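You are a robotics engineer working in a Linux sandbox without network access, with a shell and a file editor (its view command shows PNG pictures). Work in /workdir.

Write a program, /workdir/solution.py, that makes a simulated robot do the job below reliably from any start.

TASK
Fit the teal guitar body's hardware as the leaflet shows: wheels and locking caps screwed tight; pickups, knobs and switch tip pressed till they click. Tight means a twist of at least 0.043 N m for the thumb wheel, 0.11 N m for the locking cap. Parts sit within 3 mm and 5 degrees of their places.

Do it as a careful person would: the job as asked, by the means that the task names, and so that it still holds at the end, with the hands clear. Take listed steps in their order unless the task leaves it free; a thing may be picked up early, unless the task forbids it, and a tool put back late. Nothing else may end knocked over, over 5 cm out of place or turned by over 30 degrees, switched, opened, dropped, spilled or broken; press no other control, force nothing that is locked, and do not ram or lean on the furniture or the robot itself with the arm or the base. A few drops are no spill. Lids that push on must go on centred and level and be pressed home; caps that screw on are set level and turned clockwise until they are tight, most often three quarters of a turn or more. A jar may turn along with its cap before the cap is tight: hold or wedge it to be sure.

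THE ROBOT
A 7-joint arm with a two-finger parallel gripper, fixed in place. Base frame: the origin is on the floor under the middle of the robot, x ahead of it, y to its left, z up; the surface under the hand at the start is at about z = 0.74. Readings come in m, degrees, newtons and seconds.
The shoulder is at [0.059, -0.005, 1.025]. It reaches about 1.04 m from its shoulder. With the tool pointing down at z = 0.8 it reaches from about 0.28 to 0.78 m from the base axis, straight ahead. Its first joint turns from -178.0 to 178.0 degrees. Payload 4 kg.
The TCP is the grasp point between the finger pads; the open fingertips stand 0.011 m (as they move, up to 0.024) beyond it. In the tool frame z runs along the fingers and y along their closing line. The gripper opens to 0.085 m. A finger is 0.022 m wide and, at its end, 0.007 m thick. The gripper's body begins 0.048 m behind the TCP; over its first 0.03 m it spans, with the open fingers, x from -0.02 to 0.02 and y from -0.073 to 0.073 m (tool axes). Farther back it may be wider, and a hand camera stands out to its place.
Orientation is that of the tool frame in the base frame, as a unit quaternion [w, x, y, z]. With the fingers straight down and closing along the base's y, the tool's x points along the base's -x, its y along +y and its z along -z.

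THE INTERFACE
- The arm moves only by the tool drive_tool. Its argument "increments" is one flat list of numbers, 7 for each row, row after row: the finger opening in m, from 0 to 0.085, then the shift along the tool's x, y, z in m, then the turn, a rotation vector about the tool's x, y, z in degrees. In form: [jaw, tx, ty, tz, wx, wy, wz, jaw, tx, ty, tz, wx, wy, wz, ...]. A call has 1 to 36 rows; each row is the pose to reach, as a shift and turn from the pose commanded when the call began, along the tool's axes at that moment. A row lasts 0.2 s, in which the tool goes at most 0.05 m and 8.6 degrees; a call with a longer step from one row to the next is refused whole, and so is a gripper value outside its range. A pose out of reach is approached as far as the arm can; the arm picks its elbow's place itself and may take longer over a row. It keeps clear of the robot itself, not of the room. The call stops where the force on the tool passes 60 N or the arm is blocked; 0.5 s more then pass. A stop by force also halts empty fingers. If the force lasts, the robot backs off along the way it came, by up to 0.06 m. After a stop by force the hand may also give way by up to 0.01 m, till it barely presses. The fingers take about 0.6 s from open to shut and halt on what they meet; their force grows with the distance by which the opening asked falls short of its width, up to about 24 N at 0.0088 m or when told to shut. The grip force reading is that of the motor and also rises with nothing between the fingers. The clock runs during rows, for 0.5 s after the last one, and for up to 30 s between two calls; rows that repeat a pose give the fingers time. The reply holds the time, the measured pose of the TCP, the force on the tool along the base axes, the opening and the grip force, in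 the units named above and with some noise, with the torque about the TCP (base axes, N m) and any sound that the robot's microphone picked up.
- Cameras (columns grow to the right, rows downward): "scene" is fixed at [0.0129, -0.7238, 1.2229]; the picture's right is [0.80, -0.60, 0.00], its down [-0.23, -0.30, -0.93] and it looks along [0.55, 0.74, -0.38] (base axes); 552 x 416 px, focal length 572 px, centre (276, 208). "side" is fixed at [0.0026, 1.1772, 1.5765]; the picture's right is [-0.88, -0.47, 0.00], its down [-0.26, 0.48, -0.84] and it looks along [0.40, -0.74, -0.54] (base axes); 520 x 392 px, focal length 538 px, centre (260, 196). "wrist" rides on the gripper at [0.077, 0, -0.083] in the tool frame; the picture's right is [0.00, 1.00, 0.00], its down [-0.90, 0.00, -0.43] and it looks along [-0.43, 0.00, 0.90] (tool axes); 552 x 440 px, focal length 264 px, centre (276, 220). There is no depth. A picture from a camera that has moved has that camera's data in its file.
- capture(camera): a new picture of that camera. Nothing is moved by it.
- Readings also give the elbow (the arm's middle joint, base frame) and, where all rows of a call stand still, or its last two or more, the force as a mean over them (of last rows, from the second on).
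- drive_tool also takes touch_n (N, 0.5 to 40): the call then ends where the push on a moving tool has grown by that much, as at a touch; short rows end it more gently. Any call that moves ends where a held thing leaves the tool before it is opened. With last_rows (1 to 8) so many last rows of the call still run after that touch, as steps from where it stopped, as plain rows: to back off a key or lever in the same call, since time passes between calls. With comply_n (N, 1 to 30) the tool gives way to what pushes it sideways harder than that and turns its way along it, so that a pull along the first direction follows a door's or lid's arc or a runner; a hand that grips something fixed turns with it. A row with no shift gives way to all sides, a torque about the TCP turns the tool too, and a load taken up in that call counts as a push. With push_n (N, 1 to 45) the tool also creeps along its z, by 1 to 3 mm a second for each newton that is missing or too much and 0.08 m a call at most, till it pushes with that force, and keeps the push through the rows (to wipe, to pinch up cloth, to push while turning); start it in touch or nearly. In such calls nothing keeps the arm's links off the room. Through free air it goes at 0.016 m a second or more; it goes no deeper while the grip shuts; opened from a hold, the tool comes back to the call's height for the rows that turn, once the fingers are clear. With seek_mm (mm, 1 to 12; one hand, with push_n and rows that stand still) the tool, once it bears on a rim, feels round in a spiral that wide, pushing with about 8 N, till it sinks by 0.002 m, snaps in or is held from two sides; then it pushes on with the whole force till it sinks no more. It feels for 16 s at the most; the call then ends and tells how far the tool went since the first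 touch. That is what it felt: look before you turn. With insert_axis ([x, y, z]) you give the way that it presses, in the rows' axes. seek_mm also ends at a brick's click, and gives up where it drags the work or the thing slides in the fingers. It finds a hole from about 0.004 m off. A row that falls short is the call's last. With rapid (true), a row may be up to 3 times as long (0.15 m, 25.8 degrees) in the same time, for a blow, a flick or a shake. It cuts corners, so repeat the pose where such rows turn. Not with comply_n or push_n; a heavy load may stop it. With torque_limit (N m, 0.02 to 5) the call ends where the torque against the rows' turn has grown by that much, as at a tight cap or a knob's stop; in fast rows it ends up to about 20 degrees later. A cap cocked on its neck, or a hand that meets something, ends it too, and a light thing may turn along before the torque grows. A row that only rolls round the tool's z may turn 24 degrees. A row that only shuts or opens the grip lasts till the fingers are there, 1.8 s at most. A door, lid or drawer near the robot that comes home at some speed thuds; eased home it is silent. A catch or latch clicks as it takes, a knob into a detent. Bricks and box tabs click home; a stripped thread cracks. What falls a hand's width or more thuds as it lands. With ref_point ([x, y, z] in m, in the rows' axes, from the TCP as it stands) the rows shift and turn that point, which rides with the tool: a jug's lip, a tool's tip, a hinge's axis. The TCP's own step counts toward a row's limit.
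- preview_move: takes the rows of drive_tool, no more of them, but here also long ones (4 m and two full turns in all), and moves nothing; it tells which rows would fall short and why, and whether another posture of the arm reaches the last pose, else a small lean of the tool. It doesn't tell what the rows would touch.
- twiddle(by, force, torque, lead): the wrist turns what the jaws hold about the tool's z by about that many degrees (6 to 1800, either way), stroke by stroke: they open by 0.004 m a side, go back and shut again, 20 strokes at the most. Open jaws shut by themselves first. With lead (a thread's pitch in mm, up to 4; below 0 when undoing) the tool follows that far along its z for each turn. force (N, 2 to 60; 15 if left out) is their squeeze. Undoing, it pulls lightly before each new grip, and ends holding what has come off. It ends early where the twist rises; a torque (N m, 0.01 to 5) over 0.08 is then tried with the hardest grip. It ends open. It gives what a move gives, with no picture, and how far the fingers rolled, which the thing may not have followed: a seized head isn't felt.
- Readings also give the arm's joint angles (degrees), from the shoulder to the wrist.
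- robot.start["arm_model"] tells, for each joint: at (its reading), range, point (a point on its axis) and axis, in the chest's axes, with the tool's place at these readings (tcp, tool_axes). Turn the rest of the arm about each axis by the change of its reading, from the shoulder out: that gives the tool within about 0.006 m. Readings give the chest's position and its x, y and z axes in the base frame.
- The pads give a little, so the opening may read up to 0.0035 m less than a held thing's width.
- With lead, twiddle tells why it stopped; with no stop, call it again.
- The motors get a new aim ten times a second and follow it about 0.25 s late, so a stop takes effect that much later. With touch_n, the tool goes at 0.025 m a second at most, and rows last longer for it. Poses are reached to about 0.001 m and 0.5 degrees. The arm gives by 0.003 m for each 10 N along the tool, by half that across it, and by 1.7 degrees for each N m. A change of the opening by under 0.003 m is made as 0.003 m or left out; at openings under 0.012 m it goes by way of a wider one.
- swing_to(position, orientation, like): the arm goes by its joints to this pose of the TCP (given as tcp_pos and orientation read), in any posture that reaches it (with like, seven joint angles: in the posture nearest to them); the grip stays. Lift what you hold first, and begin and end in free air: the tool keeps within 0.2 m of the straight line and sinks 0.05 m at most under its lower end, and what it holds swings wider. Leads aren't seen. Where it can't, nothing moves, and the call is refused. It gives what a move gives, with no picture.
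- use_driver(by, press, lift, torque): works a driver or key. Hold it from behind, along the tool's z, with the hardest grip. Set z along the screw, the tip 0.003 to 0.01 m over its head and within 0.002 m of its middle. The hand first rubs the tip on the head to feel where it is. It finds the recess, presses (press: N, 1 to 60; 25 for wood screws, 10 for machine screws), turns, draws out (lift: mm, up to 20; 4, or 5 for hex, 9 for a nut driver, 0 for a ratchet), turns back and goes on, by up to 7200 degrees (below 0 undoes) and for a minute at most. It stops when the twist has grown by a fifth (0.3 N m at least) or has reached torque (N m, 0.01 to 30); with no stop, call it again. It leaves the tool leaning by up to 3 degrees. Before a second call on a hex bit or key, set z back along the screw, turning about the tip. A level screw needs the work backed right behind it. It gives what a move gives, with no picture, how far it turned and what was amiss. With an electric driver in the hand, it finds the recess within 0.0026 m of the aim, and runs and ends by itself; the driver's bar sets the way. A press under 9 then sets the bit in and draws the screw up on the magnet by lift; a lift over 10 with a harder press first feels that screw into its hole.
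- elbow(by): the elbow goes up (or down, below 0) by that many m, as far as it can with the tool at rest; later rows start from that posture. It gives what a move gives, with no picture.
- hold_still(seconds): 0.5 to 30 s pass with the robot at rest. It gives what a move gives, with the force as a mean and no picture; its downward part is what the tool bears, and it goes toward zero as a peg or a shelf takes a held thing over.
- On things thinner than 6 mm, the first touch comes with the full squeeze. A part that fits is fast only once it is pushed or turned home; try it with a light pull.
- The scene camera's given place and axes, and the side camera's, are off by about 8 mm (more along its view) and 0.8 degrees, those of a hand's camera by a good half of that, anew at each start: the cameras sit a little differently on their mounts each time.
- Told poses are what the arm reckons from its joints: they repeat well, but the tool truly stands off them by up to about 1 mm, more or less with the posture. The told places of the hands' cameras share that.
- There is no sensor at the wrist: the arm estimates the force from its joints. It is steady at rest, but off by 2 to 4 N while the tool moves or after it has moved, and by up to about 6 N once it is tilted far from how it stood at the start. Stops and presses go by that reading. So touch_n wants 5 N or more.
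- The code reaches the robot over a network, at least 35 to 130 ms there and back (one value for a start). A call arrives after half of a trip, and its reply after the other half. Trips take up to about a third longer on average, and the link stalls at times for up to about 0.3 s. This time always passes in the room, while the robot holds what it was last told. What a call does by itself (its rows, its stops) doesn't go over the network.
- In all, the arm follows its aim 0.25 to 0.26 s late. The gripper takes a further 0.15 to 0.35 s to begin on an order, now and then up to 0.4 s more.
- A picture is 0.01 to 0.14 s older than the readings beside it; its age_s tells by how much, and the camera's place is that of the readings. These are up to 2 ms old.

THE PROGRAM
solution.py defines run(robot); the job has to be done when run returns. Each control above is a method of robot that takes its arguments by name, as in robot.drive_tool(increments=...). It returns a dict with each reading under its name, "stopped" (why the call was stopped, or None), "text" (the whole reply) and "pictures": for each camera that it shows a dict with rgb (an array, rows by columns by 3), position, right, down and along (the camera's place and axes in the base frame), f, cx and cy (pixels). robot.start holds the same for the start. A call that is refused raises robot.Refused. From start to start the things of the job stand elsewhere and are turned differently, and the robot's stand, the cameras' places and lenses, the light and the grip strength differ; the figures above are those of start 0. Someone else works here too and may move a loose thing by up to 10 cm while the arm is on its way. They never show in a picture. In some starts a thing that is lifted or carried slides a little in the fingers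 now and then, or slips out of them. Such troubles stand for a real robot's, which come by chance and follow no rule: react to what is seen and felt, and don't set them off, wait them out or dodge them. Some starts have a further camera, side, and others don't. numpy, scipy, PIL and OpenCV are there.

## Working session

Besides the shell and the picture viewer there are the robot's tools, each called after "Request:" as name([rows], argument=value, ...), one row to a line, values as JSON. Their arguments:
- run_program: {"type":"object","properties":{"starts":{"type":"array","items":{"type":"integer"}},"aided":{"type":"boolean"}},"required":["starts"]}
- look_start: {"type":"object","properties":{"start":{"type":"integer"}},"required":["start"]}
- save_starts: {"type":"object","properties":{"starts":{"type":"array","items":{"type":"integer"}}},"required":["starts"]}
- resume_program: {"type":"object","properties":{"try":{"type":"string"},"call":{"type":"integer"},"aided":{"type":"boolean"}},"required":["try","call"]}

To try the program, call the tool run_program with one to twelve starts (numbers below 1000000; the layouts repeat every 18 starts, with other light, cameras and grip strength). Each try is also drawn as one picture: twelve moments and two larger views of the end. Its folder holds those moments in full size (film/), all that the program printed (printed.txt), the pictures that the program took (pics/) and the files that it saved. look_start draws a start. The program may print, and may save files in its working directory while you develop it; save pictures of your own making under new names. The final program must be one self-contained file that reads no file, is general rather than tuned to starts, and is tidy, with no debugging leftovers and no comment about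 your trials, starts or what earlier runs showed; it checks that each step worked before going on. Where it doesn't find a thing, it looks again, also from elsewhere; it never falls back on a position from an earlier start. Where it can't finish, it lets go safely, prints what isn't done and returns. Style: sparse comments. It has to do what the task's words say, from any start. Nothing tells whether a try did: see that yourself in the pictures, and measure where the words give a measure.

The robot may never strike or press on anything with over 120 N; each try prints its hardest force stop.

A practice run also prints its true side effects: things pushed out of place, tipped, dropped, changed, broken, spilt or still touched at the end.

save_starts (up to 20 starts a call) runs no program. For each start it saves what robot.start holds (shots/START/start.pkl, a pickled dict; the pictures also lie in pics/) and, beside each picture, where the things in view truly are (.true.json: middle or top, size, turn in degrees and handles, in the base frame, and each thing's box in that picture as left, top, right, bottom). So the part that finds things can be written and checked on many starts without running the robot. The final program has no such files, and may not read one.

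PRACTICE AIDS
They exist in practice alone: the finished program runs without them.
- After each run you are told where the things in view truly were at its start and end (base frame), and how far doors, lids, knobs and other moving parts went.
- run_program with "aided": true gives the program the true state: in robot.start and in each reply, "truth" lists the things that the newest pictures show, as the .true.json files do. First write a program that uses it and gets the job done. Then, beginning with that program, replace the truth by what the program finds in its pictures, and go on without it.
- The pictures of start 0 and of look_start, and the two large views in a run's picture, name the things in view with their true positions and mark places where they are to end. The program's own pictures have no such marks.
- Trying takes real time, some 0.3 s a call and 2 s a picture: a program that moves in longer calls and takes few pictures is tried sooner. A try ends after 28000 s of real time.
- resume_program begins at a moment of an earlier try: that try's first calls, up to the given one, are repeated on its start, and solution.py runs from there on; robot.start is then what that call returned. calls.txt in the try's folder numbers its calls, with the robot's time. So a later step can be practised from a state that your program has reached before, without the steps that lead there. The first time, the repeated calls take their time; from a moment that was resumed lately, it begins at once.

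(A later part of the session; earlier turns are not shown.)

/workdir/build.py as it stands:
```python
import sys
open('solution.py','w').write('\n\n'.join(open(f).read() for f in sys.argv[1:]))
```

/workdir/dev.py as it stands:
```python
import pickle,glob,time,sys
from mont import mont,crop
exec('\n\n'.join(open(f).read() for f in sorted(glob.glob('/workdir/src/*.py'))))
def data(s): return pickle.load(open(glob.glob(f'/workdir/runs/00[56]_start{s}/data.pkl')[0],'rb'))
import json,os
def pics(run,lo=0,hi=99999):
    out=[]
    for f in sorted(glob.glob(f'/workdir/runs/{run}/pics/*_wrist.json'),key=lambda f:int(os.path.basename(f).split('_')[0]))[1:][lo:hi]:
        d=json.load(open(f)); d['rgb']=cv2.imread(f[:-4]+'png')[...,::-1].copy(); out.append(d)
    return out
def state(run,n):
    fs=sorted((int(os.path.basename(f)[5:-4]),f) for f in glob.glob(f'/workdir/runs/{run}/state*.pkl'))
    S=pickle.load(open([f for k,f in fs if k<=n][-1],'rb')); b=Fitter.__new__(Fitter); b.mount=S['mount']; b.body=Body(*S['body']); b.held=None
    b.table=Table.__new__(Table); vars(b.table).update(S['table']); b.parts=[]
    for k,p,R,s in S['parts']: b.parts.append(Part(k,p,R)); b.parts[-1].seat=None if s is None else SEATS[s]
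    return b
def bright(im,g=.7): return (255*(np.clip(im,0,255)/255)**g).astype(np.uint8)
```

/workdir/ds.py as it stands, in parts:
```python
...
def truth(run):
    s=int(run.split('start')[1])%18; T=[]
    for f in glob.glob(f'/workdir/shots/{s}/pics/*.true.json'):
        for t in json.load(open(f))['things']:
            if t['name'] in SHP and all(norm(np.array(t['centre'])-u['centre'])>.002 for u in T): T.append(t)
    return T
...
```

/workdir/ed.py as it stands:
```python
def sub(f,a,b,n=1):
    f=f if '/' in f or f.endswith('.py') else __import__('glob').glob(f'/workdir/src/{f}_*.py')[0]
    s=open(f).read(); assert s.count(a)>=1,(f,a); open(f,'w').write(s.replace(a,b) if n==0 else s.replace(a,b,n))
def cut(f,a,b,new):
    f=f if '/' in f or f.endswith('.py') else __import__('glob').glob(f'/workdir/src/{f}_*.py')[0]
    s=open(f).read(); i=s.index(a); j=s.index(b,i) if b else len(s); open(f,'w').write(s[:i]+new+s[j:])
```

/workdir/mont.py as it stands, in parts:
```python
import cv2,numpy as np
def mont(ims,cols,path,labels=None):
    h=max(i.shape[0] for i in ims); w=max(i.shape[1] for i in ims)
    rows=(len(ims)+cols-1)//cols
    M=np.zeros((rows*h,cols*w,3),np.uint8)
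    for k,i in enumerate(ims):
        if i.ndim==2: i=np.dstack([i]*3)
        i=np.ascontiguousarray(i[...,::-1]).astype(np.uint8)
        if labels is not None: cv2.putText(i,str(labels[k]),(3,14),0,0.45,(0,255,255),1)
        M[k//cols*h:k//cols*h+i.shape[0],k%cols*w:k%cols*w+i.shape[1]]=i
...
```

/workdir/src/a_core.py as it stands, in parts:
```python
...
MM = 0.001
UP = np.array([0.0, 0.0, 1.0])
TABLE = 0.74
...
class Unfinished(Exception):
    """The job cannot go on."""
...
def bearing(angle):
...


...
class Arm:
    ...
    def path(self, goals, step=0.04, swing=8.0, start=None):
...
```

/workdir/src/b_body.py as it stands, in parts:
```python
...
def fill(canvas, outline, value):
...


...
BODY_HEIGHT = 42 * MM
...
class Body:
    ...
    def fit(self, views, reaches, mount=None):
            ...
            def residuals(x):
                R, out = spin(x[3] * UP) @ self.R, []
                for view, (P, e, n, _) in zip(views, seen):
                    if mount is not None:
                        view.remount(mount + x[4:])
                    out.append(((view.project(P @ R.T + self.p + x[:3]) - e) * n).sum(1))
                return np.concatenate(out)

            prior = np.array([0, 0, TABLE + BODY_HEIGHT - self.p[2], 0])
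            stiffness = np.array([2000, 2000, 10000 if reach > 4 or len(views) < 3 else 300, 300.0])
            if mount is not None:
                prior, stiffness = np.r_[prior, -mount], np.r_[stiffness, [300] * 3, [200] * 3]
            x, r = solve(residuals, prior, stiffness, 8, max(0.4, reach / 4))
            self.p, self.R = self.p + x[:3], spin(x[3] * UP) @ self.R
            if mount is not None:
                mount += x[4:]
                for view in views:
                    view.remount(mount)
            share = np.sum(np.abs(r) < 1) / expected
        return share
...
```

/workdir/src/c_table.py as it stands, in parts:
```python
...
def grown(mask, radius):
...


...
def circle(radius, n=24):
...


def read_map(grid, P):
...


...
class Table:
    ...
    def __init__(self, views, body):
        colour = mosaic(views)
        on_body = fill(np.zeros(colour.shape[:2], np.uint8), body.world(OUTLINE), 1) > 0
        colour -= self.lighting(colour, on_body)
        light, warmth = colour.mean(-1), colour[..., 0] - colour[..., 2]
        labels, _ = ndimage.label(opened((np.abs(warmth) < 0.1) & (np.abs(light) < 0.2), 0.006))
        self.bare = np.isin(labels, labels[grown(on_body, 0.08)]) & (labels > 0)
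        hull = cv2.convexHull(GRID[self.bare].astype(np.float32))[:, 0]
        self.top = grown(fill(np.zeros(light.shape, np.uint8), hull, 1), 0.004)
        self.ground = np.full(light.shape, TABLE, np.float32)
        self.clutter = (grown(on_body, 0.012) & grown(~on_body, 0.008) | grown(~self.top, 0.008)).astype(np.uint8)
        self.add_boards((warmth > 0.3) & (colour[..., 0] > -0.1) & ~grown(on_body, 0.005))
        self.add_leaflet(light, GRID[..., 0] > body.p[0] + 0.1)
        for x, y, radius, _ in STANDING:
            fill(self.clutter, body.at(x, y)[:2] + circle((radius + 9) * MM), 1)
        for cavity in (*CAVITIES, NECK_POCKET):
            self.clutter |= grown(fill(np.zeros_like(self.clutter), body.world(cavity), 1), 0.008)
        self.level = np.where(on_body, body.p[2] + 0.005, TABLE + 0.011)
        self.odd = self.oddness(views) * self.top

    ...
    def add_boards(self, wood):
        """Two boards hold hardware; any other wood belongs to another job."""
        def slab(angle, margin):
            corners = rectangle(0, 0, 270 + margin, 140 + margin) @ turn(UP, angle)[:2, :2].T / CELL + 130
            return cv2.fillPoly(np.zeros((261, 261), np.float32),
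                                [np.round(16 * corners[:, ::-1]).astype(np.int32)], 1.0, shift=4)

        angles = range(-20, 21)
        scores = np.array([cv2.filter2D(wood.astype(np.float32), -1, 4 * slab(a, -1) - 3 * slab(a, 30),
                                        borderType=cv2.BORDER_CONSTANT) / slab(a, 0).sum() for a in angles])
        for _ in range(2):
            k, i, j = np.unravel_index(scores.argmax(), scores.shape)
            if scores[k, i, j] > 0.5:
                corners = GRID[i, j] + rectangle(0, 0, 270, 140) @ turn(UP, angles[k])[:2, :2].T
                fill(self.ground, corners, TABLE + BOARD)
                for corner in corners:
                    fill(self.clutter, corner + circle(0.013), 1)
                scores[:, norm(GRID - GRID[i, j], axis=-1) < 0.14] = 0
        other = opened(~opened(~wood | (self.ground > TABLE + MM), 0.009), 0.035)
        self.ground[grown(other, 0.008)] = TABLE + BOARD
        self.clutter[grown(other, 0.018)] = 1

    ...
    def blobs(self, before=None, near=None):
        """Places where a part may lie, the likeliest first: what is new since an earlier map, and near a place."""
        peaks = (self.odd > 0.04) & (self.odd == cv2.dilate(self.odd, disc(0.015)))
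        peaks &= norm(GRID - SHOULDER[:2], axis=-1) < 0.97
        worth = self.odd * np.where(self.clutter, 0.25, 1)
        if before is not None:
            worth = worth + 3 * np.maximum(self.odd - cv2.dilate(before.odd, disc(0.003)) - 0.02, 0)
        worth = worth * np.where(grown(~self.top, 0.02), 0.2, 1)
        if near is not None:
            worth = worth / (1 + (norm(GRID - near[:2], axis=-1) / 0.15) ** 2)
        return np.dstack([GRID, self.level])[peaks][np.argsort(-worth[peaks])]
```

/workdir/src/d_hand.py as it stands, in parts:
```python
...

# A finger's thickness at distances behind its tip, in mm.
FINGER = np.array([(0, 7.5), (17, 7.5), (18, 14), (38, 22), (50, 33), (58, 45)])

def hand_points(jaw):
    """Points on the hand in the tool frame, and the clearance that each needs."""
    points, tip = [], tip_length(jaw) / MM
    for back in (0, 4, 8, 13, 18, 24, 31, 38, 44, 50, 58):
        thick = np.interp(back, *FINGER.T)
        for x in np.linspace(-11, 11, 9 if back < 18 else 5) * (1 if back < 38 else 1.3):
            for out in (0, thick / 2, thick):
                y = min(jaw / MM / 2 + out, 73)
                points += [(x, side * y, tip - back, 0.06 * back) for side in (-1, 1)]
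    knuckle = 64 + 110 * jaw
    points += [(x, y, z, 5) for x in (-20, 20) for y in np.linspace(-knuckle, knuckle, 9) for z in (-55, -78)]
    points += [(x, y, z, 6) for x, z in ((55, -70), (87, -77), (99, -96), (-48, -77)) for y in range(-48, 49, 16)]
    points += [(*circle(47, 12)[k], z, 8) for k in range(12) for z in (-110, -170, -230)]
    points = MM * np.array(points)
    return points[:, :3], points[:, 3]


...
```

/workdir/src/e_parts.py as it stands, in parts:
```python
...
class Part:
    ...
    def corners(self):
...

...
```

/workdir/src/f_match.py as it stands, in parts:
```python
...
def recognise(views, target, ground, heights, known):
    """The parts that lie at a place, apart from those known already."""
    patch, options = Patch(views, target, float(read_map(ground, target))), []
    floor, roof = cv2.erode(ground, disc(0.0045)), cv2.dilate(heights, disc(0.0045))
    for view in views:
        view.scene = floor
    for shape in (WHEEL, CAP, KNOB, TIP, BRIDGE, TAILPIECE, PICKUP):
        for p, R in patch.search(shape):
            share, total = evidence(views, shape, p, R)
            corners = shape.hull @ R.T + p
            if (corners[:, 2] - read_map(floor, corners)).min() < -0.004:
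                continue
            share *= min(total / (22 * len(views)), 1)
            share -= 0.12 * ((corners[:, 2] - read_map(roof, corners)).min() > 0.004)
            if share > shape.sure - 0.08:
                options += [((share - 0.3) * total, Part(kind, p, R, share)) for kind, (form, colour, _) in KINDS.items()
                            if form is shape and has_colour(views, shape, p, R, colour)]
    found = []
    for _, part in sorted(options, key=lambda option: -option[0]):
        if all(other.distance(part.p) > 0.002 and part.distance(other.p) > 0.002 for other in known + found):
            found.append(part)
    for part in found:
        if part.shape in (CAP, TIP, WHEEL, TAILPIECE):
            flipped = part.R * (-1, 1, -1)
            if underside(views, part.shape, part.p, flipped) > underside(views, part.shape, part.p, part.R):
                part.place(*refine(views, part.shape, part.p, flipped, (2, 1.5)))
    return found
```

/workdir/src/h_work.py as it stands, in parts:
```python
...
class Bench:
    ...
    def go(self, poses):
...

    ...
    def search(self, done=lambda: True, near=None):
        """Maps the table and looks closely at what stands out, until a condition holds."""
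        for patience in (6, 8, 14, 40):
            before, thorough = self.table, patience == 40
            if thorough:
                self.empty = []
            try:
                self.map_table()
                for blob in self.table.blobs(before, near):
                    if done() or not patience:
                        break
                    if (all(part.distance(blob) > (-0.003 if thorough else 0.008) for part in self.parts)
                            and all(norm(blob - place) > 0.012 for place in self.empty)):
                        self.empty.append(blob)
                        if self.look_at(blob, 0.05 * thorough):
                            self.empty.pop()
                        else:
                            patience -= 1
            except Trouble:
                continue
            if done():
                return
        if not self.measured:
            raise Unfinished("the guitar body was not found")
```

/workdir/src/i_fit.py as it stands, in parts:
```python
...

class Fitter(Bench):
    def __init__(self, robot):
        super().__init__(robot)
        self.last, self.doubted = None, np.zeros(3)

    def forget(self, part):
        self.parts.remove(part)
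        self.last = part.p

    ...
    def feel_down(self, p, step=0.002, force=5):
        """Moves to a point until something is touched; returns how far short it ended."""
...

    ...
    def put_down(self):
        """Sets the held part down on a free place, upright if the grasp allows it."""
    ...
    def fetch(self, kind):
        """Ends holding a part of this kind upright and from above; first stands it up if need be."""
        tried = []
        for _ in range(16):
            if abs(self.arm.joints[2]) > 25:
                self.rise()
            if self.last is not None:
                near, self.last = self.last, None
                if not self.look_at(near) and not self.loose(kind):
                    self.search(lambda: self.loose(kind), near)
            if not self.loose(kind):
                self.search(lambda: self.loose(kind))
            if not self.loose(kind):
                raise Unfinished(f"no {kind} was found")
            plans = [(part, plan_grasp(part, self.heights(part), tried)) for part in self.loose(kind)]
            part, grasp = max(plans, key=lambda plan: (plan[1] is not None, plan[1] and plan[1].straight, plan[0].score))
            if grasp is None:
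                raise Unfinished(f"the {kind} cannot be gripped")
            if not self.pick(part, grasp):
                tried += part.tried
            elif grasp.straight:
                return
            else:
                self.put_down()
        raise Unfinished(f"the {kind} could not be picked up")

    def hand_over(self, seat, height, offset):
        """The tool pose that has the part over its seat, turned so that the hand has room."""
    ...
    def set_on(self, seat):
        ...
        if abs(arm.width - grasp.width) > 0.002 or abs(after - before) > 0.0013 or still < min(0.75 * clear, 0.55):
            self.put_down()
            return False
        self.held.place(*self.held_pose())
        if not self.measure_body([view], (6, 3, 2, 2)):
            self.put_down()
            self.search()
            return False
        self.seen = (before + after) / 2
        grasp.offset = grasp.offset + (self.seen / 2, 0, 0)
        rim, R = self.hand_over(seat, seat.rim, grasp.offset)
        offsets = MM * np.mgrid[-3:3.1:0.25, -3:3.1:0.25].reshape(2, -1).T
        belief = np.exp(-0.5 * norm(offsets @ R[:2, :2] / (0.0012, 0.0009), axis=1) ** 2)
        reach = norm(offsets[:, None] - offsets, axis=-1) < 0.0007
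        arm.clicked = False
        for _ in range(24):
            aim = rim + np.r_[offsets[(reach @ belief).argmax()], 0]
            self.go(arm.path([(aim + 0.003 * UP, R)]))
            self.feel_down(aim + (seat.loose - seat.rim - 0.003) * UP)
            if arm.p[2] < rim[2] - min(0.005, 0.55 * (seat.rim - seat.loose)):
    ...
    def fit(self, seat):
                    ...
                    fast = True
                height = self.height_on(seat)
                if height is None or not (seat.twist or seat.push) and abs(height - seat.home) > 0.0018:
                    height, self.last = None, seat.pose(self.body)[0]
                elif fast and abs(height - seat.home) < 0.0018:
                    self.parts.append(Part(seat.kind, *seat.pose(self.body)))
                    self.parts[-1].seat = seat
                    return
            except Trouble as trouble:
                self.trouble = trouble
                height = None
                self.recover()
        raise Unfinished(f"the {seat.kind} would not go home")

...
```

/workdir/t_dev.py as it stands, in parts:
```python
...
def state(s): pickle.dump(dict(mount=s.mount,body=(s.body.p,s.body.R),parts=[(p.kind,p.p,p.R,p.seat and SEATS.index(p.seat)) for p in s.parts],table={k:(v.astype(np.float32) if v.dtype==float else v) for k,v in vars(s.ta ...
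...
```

```bash
cd /workdir && export OMP_NUM_THREADS=1 OPENBLAS_NUM_THREADS=1 && rm -rf src_bak2 && cp -r src src_bak2 && cat > e1.py <<'E'
from ed import *
sub('d','''# A finger's thickness at distances behind its tip, in mm.
FINGER = np.array([(0, 7.5), (17, 7.5), (18, 14), (38, 22), (50, 33), (58, 45)])''','''# A finger's thickness at distances behind its tip, in mm; its backing is narrower than its pad.
FINGER = np.array([(0, 7.5), (4, 7.5), (4.5, 12), (11, 13.5), (24, 17), (38, 24), (50, 33), (58, 45)])''')
sub('d','''    for back in (0, 4, 8, 13, 18, 24, 31, 38, 44, 50, 58):
        thick = np.interp(back, *FINGER.T)
        for x in np.linspace(-11, 11, 9 if back < 18 else 5) * (1 if back < 38 else 1.3):
''','''    for back in (0, 4.5, 8, 13, 18, 24, 31, 38, 44, 50, 58):
        for x in np.linspace(-11, 11, 9 if back < 18 else 5) * (1 if back < 38 else 1.3):
            thick = np.interp(back if abs(x) < 9 or back > 30 else 0, *FINGER.T)
''')
sub('b','''            prior = np.array([0, 0, TABLE + BODY_HEIGHT - self.p[2], 0])
''','''            prior = np.zeros(4)
''')
sub('b','''                prior, stiffness = np.r_[prior, -mount], np.r_[stiffness, [300] * 3, [200] * 3]''',
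'''                prior = np.r_[0, 0, TABLE + BODY_HEIGHT - self.p[2], 0, -mount]
                stiffness = np.r_[stiffness, [300] * 3, [200] * 3]''')
sub('f','''            if (corners[:, 2] - read_map(floor, corners)).min() < -0.004:
                continue
            share *= min(total / (22 * len(views)), 1)
''','''            if corners[:, 2].min() < read_map(floor, corners).min() - 0.004:
                continue
            share *= min(total / (22 * len(views)), 1)
            share -= 0.06 * ((corners[:, 2] - read_map(floor, corners)).min() < -0.004)
''')
sub('c','''                for corner in corners:
                    fill(self.clutter, corner + circle(0.013), 1)
''','''                for corner in corners:
                    fill(self.clutter, corner + circle(0.013), 1)
''')
sub('i','''            else:
                self.put_down()
        raise Unfinished(f"the {kind} could not''','''            else:
                self.put_down()
                tried = []
        raise Unfinished(f"the {kind} could not''')
E
python3 e1.py && (python3 t10.py $(ls -d runs/017* | sed 's/runs.//' | head -6) > /tmp/o1 2>&1 & python3 t10.py $(ls -d runs/017* | sed 's/runs.//' | tail -6) $(ls -d runs/014* | sed 's/runs.//') > /tmp/o2 2>&1; wait; cat /tmp/o1 /tmp/o2 | cut -c1-170)
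```

```text
017_start121 
  thumb wheel T0 r0.73 tool10 w21 j0.014 off[-8.1  0.  21.8] put10 left0 at [0.61 0.34 0.78] 0.1s 0.1s s14 s14 s14 s14 s14 s14 
  saddle bridge T88 r0.58 tool2 w9 j0.014 off[43.  -1.9 26.3] put47 left20 at [0.45 0.48 0.77] 0.1s 0.0s s6 s14 s14 
  switch tip T87 r0.62 tool36 w12 j0.014 off[ 3.2  0.  25.9] put50 left3 at [ 0.5  -0.44  0.76] 0.1s 0.1s s14 
  cream pickup T0 r0.78 tool20 w36 j0.014 off[-12.    0.   30.6] put20 left0 at [ 0.5  -0.49  0.79] 0.0s 0.0s s14 s14 
  stop tailpiece T90 r0.50 tool0 w12 j0.014 off[-0.   0.  25.3] put47 left20 at [ 0.55 -0.28  0.78] 0.1s 0.0s s14 1.6
017_start56 
  thumb wheel T0 r0.76 tool10 w21 j0.014 off[-8.1  0.  21.8] put10 left0 at [0.57 0.43 0.78] 0.0s 0.0s s14 
  tone knob T26 r0.72 tool13 w25 j0.014 off[-4.4  0.  21.8] put23 left0 at [0.53 0.4  0.78] 0.1s 0.0s s14 s14 
  saddle bridge T0 r0.60 tool0 w14 j0.014 off[28.   0.  20.2] put0 left0 at [0.6  0.28 0.81] 0.1s 0.0s s14 s14 s14 
  switch tip T90 r0.63 tool0 w12 j0.014 off[-1.   0.  21.3] put0 left90 at [ 0.58 -0.38  0.77] 0.1s 0.3s 
  switch tip T90 r0.64 tool36 w12 j0.014 off[ 3.2  0.  23.9] put50 left8 at [ 0.59 -0.36  0.76] 0.1s 0.1s s14 
  thumb wheel T0 r0.60 tool0 w21 j0.012 off[ 8.   0.  21.8] put0 left0 at [0.59 0.39 0.77] 0.1s 0.1s s14 s14 
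  black pickup T2 r0.89 tool43 w68 j0.014 off[-16.1   0.   21.6] put44 left0 at [ 0.55 -0.44  0.78] 0.0s 0.0s s14 s14 s14 
  locking cap T0 r0.68 tool0 w18 j0.014 off[ 0.   0.  27.1] put0 left0 at [ 0.65 -0.29  0.77] 0.1s 0.0s s14 2.2
017_start57 
  thumb wheel T0 r0.72 tool10 w21 j0.014 off[-0.1  0.  23.8] put10 left0 at [0.59 0.38 0.78] 0.0s 0.1s s14 s14 s14 s14 
  switch tip T89 r0.49 tool28 w12 j0.014 off[-0.9  0.  25.8] put50 left22 at [ 0.66 -0.21  0.77] 0.1s 0.1s s14 s14 s14 s14 
  black pickup T0 r0.77 tool20 w68 j0.014 off[-12.    0.   24.1] put20 left0 at [0.41 0.55 0.78] 0.0s 0.1s s14 s14 s14 s14 
  volume knob T0 r0.29 tool10 w25 j0.014 off[ 0.2  0.  21.9] put10 left0 at [ 0.39 -0.43  0.77] 0.0s 0.1s s14 1.4
017_start59 s14 s14 s14 s14 s14 
  tone knob T27 r0.49 tool12 w25 j0.014 off[-0.3  0.  21.9] put16 left0 at [0.34 0.47 0.77] 0.1s 0.1s s14 s14 s14 s14 
  switch tip T89 r0.52 tool1 w17 j0.014 off[ 0.  -0.  21.1] put0 left110 at [ 0.43 -0.46  0.77] 0.5s 0.1s 
  switch tip T90 r0.59 tool36 w12 j0.014 off[ 3.2 -0.  23.9] put50 left8 at [ 0.41 -0.47  0.76] 0.1s 0.1s s14 s14 s14 s14 2.0
017_start60 s14 s14 s14 s14 
  switch tip T89 r0.48 tool36 w12 j0.014 off[ 3.2 -0.  23.9] put50 left7 at [ 0.41 -0.51  0.76] 0.1s 0.1s s14 s14 
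  tone knob T37 r0.48 tool25 w25 j0.014 off[-4.5  0.  21.8] put28 left0 at [0.34 0.43 0.77] 0.1s 0.1s s14 s8 s14 s14 s14 s14 s14 1.4
017_start61 s14 s14 s14 s14 s14 
  switch tip T88 r0.51 tool36 w12 j0.014 off[ 3.2 -0.  25.9] put50 left3 at [ 0.46 -0.4   0.76] 0.1s 0.1s s14 s14 s14 s14 s14 s14 
  volume knob T0 r0.27 tool10 w25 j0.014 off[ 0.2  0.  21.9] put10 left0 at [0.53 0.33 0.78] 0.0s 0.1s s14 1.2
017_start62 s14 s14 s14 s14 s14 
  switch tip T90 r0.55 tool36 w12 j0.014 off[ 3.2  0.  23.9] put50 left8 at [ 0.46 -0.4   0.76] 0.1s 0.1s s14 s14 
  black pickup T0 r0.81 tool20 w36 j0.014 off[-12.    0.   30.6] put20 left0 at [0.62 0.34 0.8 ] 0.0s 0.1s s14 s14 s14 
  cream pickup T0 r0.73 tool10 w36 j0.014 off[-6.   0.  31.2] put10 left0 at [ 0.49 -0.49  0.79] 0.0s 0.0s s14 s14 s14 1.3
017_start63 s14 s14 s14 s14 s14 
  switch tip T89 r0.69 tool0 w12 j0.014 off[-1.  -0.  21.3] put1 left90 at [ 0.43 -0.35  0.77] 0.1s 0.1s 
  switch tip T90 r0.51 tool36 w12 j0.014 off[ 3.2 -0.  23.9] put50 left8 at [ 0.41 -0.36  0.76] 0.1s 0.1s s14 s14 
  locking cap T0 r0.73 tool10 w18 j0.014 off[-0.2  0.  22.1] put10 left0 at [ 0.5  -0.45  0.78] 0.0s 0.1s s14 
  cream pickup T0 r0.75 tool10 w36 j0.014 off[-6.   0.  31.2] put10 left0 at [ 0.43 -0.27  0.79] 0.0s 0.1s s14 s14 s14 
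  volume knob T0 r0.80 tool20 w25 j0.014 off[-4.3  0.  21.9] put20 left0 at [0.62 0.13 0.78] 0.0s 0.1s s14 s14 1.6
017_start64 s14 s14 
  thumb wheel T0 r0.72 tool10 w21 j0.014 off[ 3.9  0.  23.8] put10 left0 at [0.66 0.21 0.78] 0.0s 0.1s s14 s14 s14 
  volume knob T88 r0.70 tool22 w25 j0.020 off[-1.  -0.  23.1] put50 left53 at [ 0.45 -0.49  0.77] 0.1s 0.1s s14 s14 
  switch tip T91 r0.65 tool28 w12 j0.021 off[ 3.1 -0.  25.7] put50 left26 at [ 0.5  -0.42  0.77] 0.1s 0.1s s14 s14 s14 s14 s14 
  locking cap T0 r0.77 tool10 w18 j0.014 off[-0.2  0.  22.1] put10 left0 at [ 0.51 -0.47  0.77] 0.0s 0.1s s14 1.4
017_start66 s14 s14 s14 
  black pickup T0 r0.83 tool28 w36 j0.014 off[-13.5   0.   30. ] put28 left0 at [0.57 0.37 0.8 ] 0.0s 0.0s s14 
  tone knob T31 r0.70 tool15 w25 j0.014 off[-4.5 -0.  21.8] put28 left0 at [0.5  0.47 0.77] 0.1s 0.0s s14 s12 
  saddle bridge T22 r0.58 tool0 w14 j0.018 off[ 3.8 -0.  20.2] put9 left0 at [0.63 0.18 0.81] 0.1s 0.0s s14 s14 s14 s14 
  switch tip T87 r0.63 tool0 w12 j0.014 off[ 1.  -0.  21.3] put3 left90 at [ 0.53 -0.43  0.77] 0.2s 0.1s 
  switch tip T90 r0.64 tool36 w12 j0.014 off[ 3.2 -0.  23.9] put50 left8 at [ 0.51 -0.43  0.76] 0.1s 0.0s s14 s14 s14 1.6
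017_start68 
  thumb wheel T0 r0.77 tool20 w21 j0.014 off[-8.3  0.  21.7] put20 left0 at [0.56 0.42 0.77] 0.0s 0.1s s14 s14 s14 s14 s14 s14 
  tone knob T36 r0.59 tool24 w25 j0.014 off[-4.5  0.  21.8] put27 left0 at [0.5  0.45 0.77] 0.1s 0.1s s14 
  switch tip T89 r0.58 tool36 w12 j0.014 off[ 3.2 -0.  25.9] put50 left7 at [ 0.46 -0.5   0.76] 0.1s 0.1s s14 s14 
  cream pickup T10 r0.62 tool8 w68 j0.014 off[-1.1  0.  24.8] put5 left0 at [ 0.43 -0.53  0.78] 0.1s 0.0s s14 
  saddle bridge T0 r0.74 tool10 w14 j0.014 off[ 3.8  0.  20.2] put10 left0 at [0.47 0.49 0.77] 0.0s 0.1s s14 s14 s14 1.6
017_start69 s14 s14 s14 s14 
  switch tip T90 r0.51 tool36 w12 j0.014 off[ 3.2 -0.  23.9] put50 left8 at [ 0.42 -0.49  0.76] 0.1s 0.1s s14 s14 s14 s14 s14 s14 s14 s14 
  volume knob T30 r0.47 tool7 w25 j0.014 off[-4.5 -0.  21.8] put29 left0 at [ 0.32 -0.46  0.77] 0.1s 0.1s s14 1.3
014_start36 s14 s14 s14 s14 s14 s14 s14 
  saddle bridge T0 r0.89 tool43 w14 j0.048 off[-7.3  0.  20.5] put43 left0 at [0.55 0.41 0.78] 0.0s 0.1s s14 
  tone knob T38 r0.68 tool18 w25 j0.014 off[-8.6 -0.  21.7] put34 left0 at [0.53 0.44 0.78] 0.1s 0.1s s14 s14 
  black pickup T10 r0.55 tool10 w68 j0.014 off[ 0.1 -0.  24.8] put1 left0 at [ 0.51 -0.46  0.78] 0.1s 0.0s s14 s14 s14 1.1
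014_start37 s14 s14 s14 s14 s14 s14 s14 s14 
  black pickup T9 r0.65 tool9 w68 j0.014 off[-0.1 -0.  24.8] put1 left0 at [0.43 0.5  0.78] 0.0s 0.1s s14 s14 s14 s14 
  locking cap T87 r0.54 tool36 w18 j0.014 off[-0.8 -0.  21.8] put50 left2 at [ 0.41 -0.47  0.76] 0.1s 0.1s s14 1.2
014_start38 s14 
  tone knob T27 r0.72 tool13 w25 j0.014 off[-4.4 -0.  21.8] put24 left0 at [0.56 0.42 0.78] 0.1s 0.0s s14 
  thumb wheel T0 r0.76 tool10 w21 j0.014 off[-4.1  0.  21.8] put10 left0 at [0.54 0.4  0.78] 0.0s 0.0s s14 
  saddle bridge T0 r0.60 tool0 w14 j0.012 off[24.  -0.  20.2] put0 left0 at [0.59 0.28 0.81] 0.1s 0.0s s14 s14 s14 s14 s8 
  switch tip T85 r0.63 tool0 w12 j0.014 off[ 1.  -0.  21.4] put5 left90 at [ 0.59 -0.39  0.77] 0.3s 0.1s 
  switch tip T90 r0.66 tool36 w12 j0.014 off[ 3.2  0.  23.9] put50 left8 at [ 0.58 -0.4   0.76] 0.1s 0.1s s14 s14 s14 
  black pickup T0 r0.89 tool43 w68 j0.014 off[-15.9   0.   21.7] put43 left0 at [ 0.67 -0.16  0.79] 0.0s 0.0s s14 
  locking cap T0 r0.68 tool20 w18 j0.012 off[-8.3  0.  22.1] put20 left0 at [ 0.56 -0.43  0.77] 0.1s 0.0s s14 2.0
014_start40 s14 s14 s14 s14 s14 s14 s14 s14 s14 s14 s14 
  black pickup T15 r0.41 tool14 w36 j0.014 off[ 0.4  0.  31.3] put2 left0 at [0.48 0.48 0.79] 0.0s 0.1s s14 
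  locking cap T0 r0.72 tool10 w18 j0.014 off[-0.2  0.  22.1] put10 left0 at [ 0.61 -0.31  0.78] 0.0s 0.1s s14 1.1
014_start46 s14 s14 
  thumb wheel T0 r0.72 tool20 w21 j0.014 off[-4.3  0.  23.7] put20 left0 at [0.67 0.21 0.78] 0.0s 0.1s s14 
  volume knob T88 r0.70 tool22 w25 j0.018 off[-1.  -0.  23.1] put50 left54 at [ 0.45 -0.49  0.77] 0.1s 0.1s s14 s14 s14 s14 
  switch tip T85 r0.65 tool50 w12 j0.014 off[-3.4 -0.  26.1] put35 left0 at [ 0.54 -0.39  0.78] 0.1s 0.1s s14 s14 s14 s14 s14 
  locking cap T0 r0.77 tool10 w18 j0.014 off[-0.2  0.  22.1] put10 left0 at [0.6  0.21 0.78] 0.0s 0.1s s14 1.5
014_start48 s14 s14 s14 
  black pickup T0 r0.88 tool36 w36 j0.014 off[-14.8   0.   29.1] put36 left0 at [0.59 0.37 0.8 ] 0.0s 0.0s s14 
  tone knob T31 r0.70 tool15 w25 j0.014 off[-4.5 -0.  21.8] put28 left0 at [0.5  0.47 0.77] 0.1s 0.0s s14 s14 s14 
  saddle bridge T19 r0.58 tool0 w14 j0.018 off[-0.1  0.  22.2] put8 left0 at [0.68 0.18 0.81] 0.1s 0.0s s14 s14 s14 
  switch tip T85 r0.63 tool0 w12 j0.014 off[ 1.  -0.  21.4] put5 left90 at [ 0.53 -0.43  0.77] 0.2s 0.1s 
  switch tip T90 r0.64 tool36 w12 j0.014 off[ 3.2  0.  23.9] put50 left8 at [ 0.51 -0.43  0.76] 0.1s 0.0s s14 1.5
014_start49 
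  thumb wheel T0 r0.73 tool10 w21 j0.014 off[-8.1  0.  21.8] put10 left0 at [0.61 0.34 0.78] 0.0s 0.1s s14 s14 s14 s14 s14 
  saddle bridge T87 r0.58 tool3 w9 j0.014 off[43.  -1.9 26.1] put47 left20 at [0.45 0.48 0.77] 0.1s 0.0s s6 s14 s14 s14 
  switch tip T89 r0.62 tool36 w12 j0.014 off[ 3.2  0.  25.9] put50 left6 at [ 0.5  -0.44  0.76] 0.1s 0.1s s14 
  cream pickup T0 r0.77 tool20 w36 j0.014 off[-12.    0.   30.6] put20 left0 at [ 0.5  -0.49  0.79] 0.0s 0.0s s14 
  stop tailpiece T90 r0.50 tool0 w12 j0.014 off[ 0.   0.  25.3] put47 left20 at [ 0.52 -0.28  0.78] 0.1s 0.0s s14 s14 1.5
014_start52 s14 s14 s14 
  volume knob T0 r0.75 tool10 w25 j0.014 off[-0.2  0.  21.9] put10 left0 at [ 0.57 -0.36  0.77] 0.0s 0.1s s14 s14 
  tone knob T31 r0.67 tool15 w25 j0.014 off[-4.5  0.  21.8] put27 left0 at [0.56 0.41 0.78] 0.1s 0.1s s14 s14 
  black pickup T0 r0.81 tool28 w68 j0.014 off[-13.5   0.   23.5] put28 left0 at [ 0.5  -0.43  0.78] 0.0s 0.0s s14 s14 
  switch tip T86 r0.54 tool36 w12 j0.014 off[-0.8 -0.  25.9] put50 left0 at [ 0.56 -0.3   0.77] 0.1s 0.1s s14 s14 s14 s14 1.3
```

```bash
cd /workdir && export OMP_NUM_THREADS=1 OPENBLAS_NUM_THREADS=1 && cat > t38.py <<'E'
from ds import *
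for run in sorted(glob.glob('runs/01[47]*')):
    run=run[5:]; F=state(run,100); T=F.table; B=T.blobs(); tr=truth(run)
    lab,n=ndimage.label(T.clutter>0); sz=np.bincount(lab.ravel()); small=(sz[lab]<300)&(lab>0)&(grown(T.ground>.745,.003))
    def dist(b): return min(norm(b[:2]-t['centre'][:2])-(.035 if t['name'] in('saddle bridge','stop tailpiece','guitar pickup') else 0) for t in tr)
    cor=[round(float(read_map(T.odd,b)),2) for b in B if read_map(small,b) and dist(b)>.02]
    free=[round(float(read_map(T.odd,b)),2) for b in B if not read_map(T.clutter,b) and dist(b)>.025 and not read_map(grown(~T.top,.02),b)]
    parts=sorted(round(max([float(read_map(T.odd,b)) for b in B if norm(b[:2]-t['centre'][:2])<(.05 if t['name'] in('saddle bridge','stop tailpiece','guitar pickup') else .015)],default=0),2) for t in tr)
    print(run,'corners',cor,'free',free[:5],'parts',parts[:4])
E
python3 t38.py
```

```text
014_start36 corners [0.31, 0.31, 0.27, 0.23, 0.23, 0.2] free [0.29, 0.12, 0.12, 0.12, 0.11] parts [0.28, 0.3, 0.32, 0.33]
014_start37 corners [0.3, 0.3, 0.28, 0.27, 0.25, 0.21] free [0.12, 0.11, 0.1, 0.09, 0.09] parts [0.3, 0.32, 0.32, 0.34]
014_start38 corners [0.32, 0.3, 0.29, 0.24, 0.22, 0.2] free [0.1, 0.1, 0.08, 0.08, 0.08] parts [0.27, 0.34, 0.35, 0.35]
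014_start40 corners [0.29, 0.28, 0.27, 0.23, 0.21, 0.21] free [0.27, 0.13, 0.13, 0.1, 0.09] parts [0.27, 0.3, 0.32, 0.32]
014_start46 corners [0.3, 0.3, 0.27, 0.27, 0.26, 0.25, 0.19] free [0.31, 0.27, 0.25, 0.19, 0.19] parts [0.28, 0.31, 0.32, 0.35]
014_start48 corners [0.28, 0.27, 0.26, 0.23, 0.22, 0.2] free [0.33, 0.24, 0.13, 0.12, 0.12] parts [0.25, 0.29, 0.3, 0.32]
014_start49 corners [0.29, 0.29, 0.28, 0.21, 0.17] free [0.26, 0.19, 0.11, 0.09, 0.08] parts [0.26, 0.27, 0.33, 0.34]
014_start52 corners [0.3, 0.29, 0.27, 0.25, 0.23, 0.2] free [0.27, 0.12, 0.12, 0.11, 0.11] parts [0.31, 0.31, 0.31, 0.32]
017_start121 corners [0.3, 0.28, 0.28, 0.21, 0.18] free [0.12, 0.09, 0.08, 0.08, 0.08] parts [0.27, 0.3, 0.33, 0.34]
017_start56 corners [0.32, 0.29, 0.26, 0.24, 0.23, 0.21] free [0.1, 0.1, 0.09, 0.09, 0.08] parts [0.27, 0.35, 0.35, 0.35]
017_start57 corners [0.31, 0.29, 0.29, 0.27, 0.25, 0.24, 0.2] free [0.13, 0.11, 0.09, 0.08, 0.08] parts [0.31, 0.32, 0.33, 0.34]
017_start59 corners [0.29, 0.28, 0.26, 0.26, 0.24, 0.19] free [0.29, 0.18, 0.15, 0.14, 0.12] parts [0.28, 0.29, 0.32, 0.32]
017_start60 corners [0.3, 0.27, 0.26, 0.25, 0.25, 0.2] free [0.12, 0.12, 0.11, 0.1, 0.08] parts [0.34, 0.34, 0.35, 0.35]
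017_start61 corners [0.29, 0.29, 0.29, 0.28, 0.27, 0.24, 0.24] free [0.24, 0.13, 0.13, 0.13, 0.09] parts [0.32, 0.33, 0.33, 0.33]
017_start62 corners [0.33, 0.3, 0.29, 0.28, 0.26, 0.23, 0.2] free [0.16, 0.15, 0.13, 0.11, 0.1] parts [0.34, 0.35, 0.36, 0.36]
017_start63 corners [0.32, 0.3, 0.29, 0.24, 0.21, 0.18] free [0.17, 0.16, 0.14, 0.11, 0.11] parts [0.32, 0.32, 0.34, 0.35]
017_start64 corners [0.3, 0.3, 0.28, 0.28, 0.24, 0.23, 0.22] free [0.26, 0.17, 0.16, 0.11, 0.09] parts [0.27, 0.31, 0.31, 0.34]
017_start66 corners [0.3, 0.3, 0.28, 0.28, 0.22, 0.19] free [0.33, 0.14, 0.14, 0.11, 0.1] parts [0.25, 0.3, 0.31, 0.32]
017_start68 corners [0.29, 0.29, 0.28, 0.26, 0.23, 0.23] free [0.24, 0.14, 0.1, 0.09, 0.09] parts [0.29, 0.33, 0.34, 0.36]
017_start69 corners [0.3, 0.29, 0.28, 0.24] free [0.15, 0.14, 0.12, 0.11, 0.1] parts [0.31, 0.31, 0.32, 0.33]
```

```bash
cd /workdir && export OMP_NUM_THREADS=1 OPENBLAS_NUM_THREADS=1 && cat > e2.py <<'E'
from ed import *
sub('c','''                    fill(self.clutter, corner + circle(0.013), 1)
''','''                    fill(self.corners, corner + circle(0.013), 1)
''')
sub('c','''        self.add_boards((warmth''','''        self.corners = np.zeros_like(self.clutter)
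        self.add_boards((warmth''')
sub('c','np.where(self.clutter, 0.25, 1)','np.where(self.clutter, 0.25, np.where(self.corners, 0.55, 1))')
sub('i','''class Fitter(Bench):''','''def likely_middle(stops):
    """The best guess at a seat's middle, from the places where the part has stopped short on it.

    The lead-in is a cone: the nearer the part is to the middle, the deeper it stops.
    """
    spots = MM * np.moveaxis(np.mgrid[-4:4.1:0.2, -4:4.1:0.2], 0, -1)
    cost = 3 * np.log1p((norm(spots, axis=-1) / 0.0018) ** 2)
    if len(stops):
        apart = norm(spots[:, :, None] - np.array(stops)[:, :2], axis=-1)
        apex = np.array(stops)[:, 2] - np.minimum(apart, 0.0025)
        cost += 2 * np.log1p(((apex - apex.mean(-1, keepdims=True)) / 0.0005) ** 2).sum(-1)
        cost += 1.5 * np.exp(-(apart / 0.0006) ** 2).sum(-1)
    belief = cv2.GaussianBlur(np.exp(cost.min() - cost), (0, 0), 2)
    return np.r_[spots.reshape(-1, 2)[belief.argmax()], 0]


class Fitter(Bench):''')
cut('i','        offsets = MM * np.mgrid[-3:3.1','        self.put_down()\n        return False\n\n    def press','''        arm.clicked, stops = False, []
        for _ in range(24):
            aim = rim + likely_middle(stops)
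            self.go(arm.path([(aim + 0.003 * UP, R)]))
            self.feel_down(aim + (seat.loose - seat.rim - 0.003) * UP, force=10 if seat.shape.round else 5)
            if arm.p[2] < rim[2] - min(0.005, 0.55 * (seat.rim - seat.loose)):
                return True
            stops.append(arm.p - rim)
            self.go(arm.path([(arm.p + 0.003 * UP, R)]))
''')
E
python3 e2.py; cat > t39.py <<'E'
from dev import *
rng=np.random.default_rng(0)
for cap,dn,slope in ((.4,.15,1),(.7,.15,1),(.5,.5,1),(.6,.3,.4),(.6,.3,0)):
  o=[]
  for off in (.5,1,2,3):
    N=[]
    for _ in range(60):
        c=off*bearing(rng.uniform(0,360))[:2]; st=[]
        for n in range(1,40):
            x=likely_middle(st)[:2]/MM+rng.normal(size=2)*.35; r=norm(x-c)
            if r<cap: break
            st.append(MM*np.r_[x,slope*min(r,2.5)+rng.normal()*dn])
        N.append(n)
    o.append('%.1f/%d'%(np.mean(N),np.percentile(N,95)))
  print(cap,dn,slope,o,flush=True)
E
python3 t39.py
```

```text
0.4 0.15 1 ['3.7/8', '4.8/8', '7.0/11', '10.1/14']
0.7 0.15 1 ['1.6/3', '3.1/5', '5.3/7', '8.2/11']
0.5 0.5 1 ['3.7/11', '6.2/12', '9.4/16', '15.2/23']
0.6 0.3 0.4 ['3.9/8', '8.5/39', '15.9/39', '18.6/39']
0.6 0.3 0 ['2.5/4', '18.6/39', '32.8/39', '29.9/39']
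```

```bash
cd /workdir && export OMP_NUM_THREADS=1 OPENBLAS_NUM_THREADS=1 && cat > e3.py <<'E'
from ed import *
cut('i','    spots = MM * np.moveaxis','\n\nclass Fitter','''    spots, stops = MM * np.moveaxis(np.mgrid[-4:4.1:0.2, -4:4.1:0.2], 0, -1), np.reshape(stops, (-1, 3))
    apart, belief = norm(spots[:, :, None] - stops[:, :2], axis=-1), 0
    prior = (1 + (norm(spots, axis=-1) / 0.0018) ** 2) ** -2.5 * (1 - 0.8 * np.exp(-(apart / 0.0006) ** 2)).prod(-1)
    for slope, weight in ((1, 1), (0.5, 0.2), (0, 0.02)):
        apex = stops[:, 2] - slope * np.minimum(apart, 0.0025)
        misfit = apex - apex.sum(-1, keepdims=True) / max(len(stops), 1)
        belief += weight * prior * ((1 + (misfit / 0.0005) ** 2) ** -2.5).prod(-1)
    return np.r_[spots.reshape(-1, 2)[cv2.GaussianBlur(belief, (0, 0), 2).argmax()], 0]
''')
E
python3 e3.py; python3 t39.py
```

```text
0.4 0.15 1 ['3.6/8', '4.8/10', '7.1/10', '10.2/15']
0.7 0.15 1 ['1.5/3', '2.9/5', '5.1/7', '8.7/11']
0.5 0.5 1 ['4.3/12', '5.9/12', '9.2/18', '20.5/39']
0.6 0.3 0.4 ['2.1/5', '5.0/11', '12.0/21', '17.4/31']
0.6 0.3 0 ['2.6/5', '9.6/24', '26.6/39', '32.5/39']
```

```bash
cd /workdir && cat > e4.py <<'E'
from ed import *
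sub('i','''        self.seen = (before + after) / 2
        grasp.offset = grasp.offset + (self.seen / 2, 0, 0)
''','''        grasp.offset = grasp.offset + ((before + after) / 4, 0, 0)
''')
sub('i','''            except Trouble as trouble:
                self.trouble = trouble
''','''            except Trouble:
''')
E
python3 e4.py && python3 build.py src/*.py t_dev.py && python3 -c "import solution"; du -sh runs; df -h . | tail -1
```

```text
7.5G	runs
/dev/vda        252G  9.0G   73G  11% /
```

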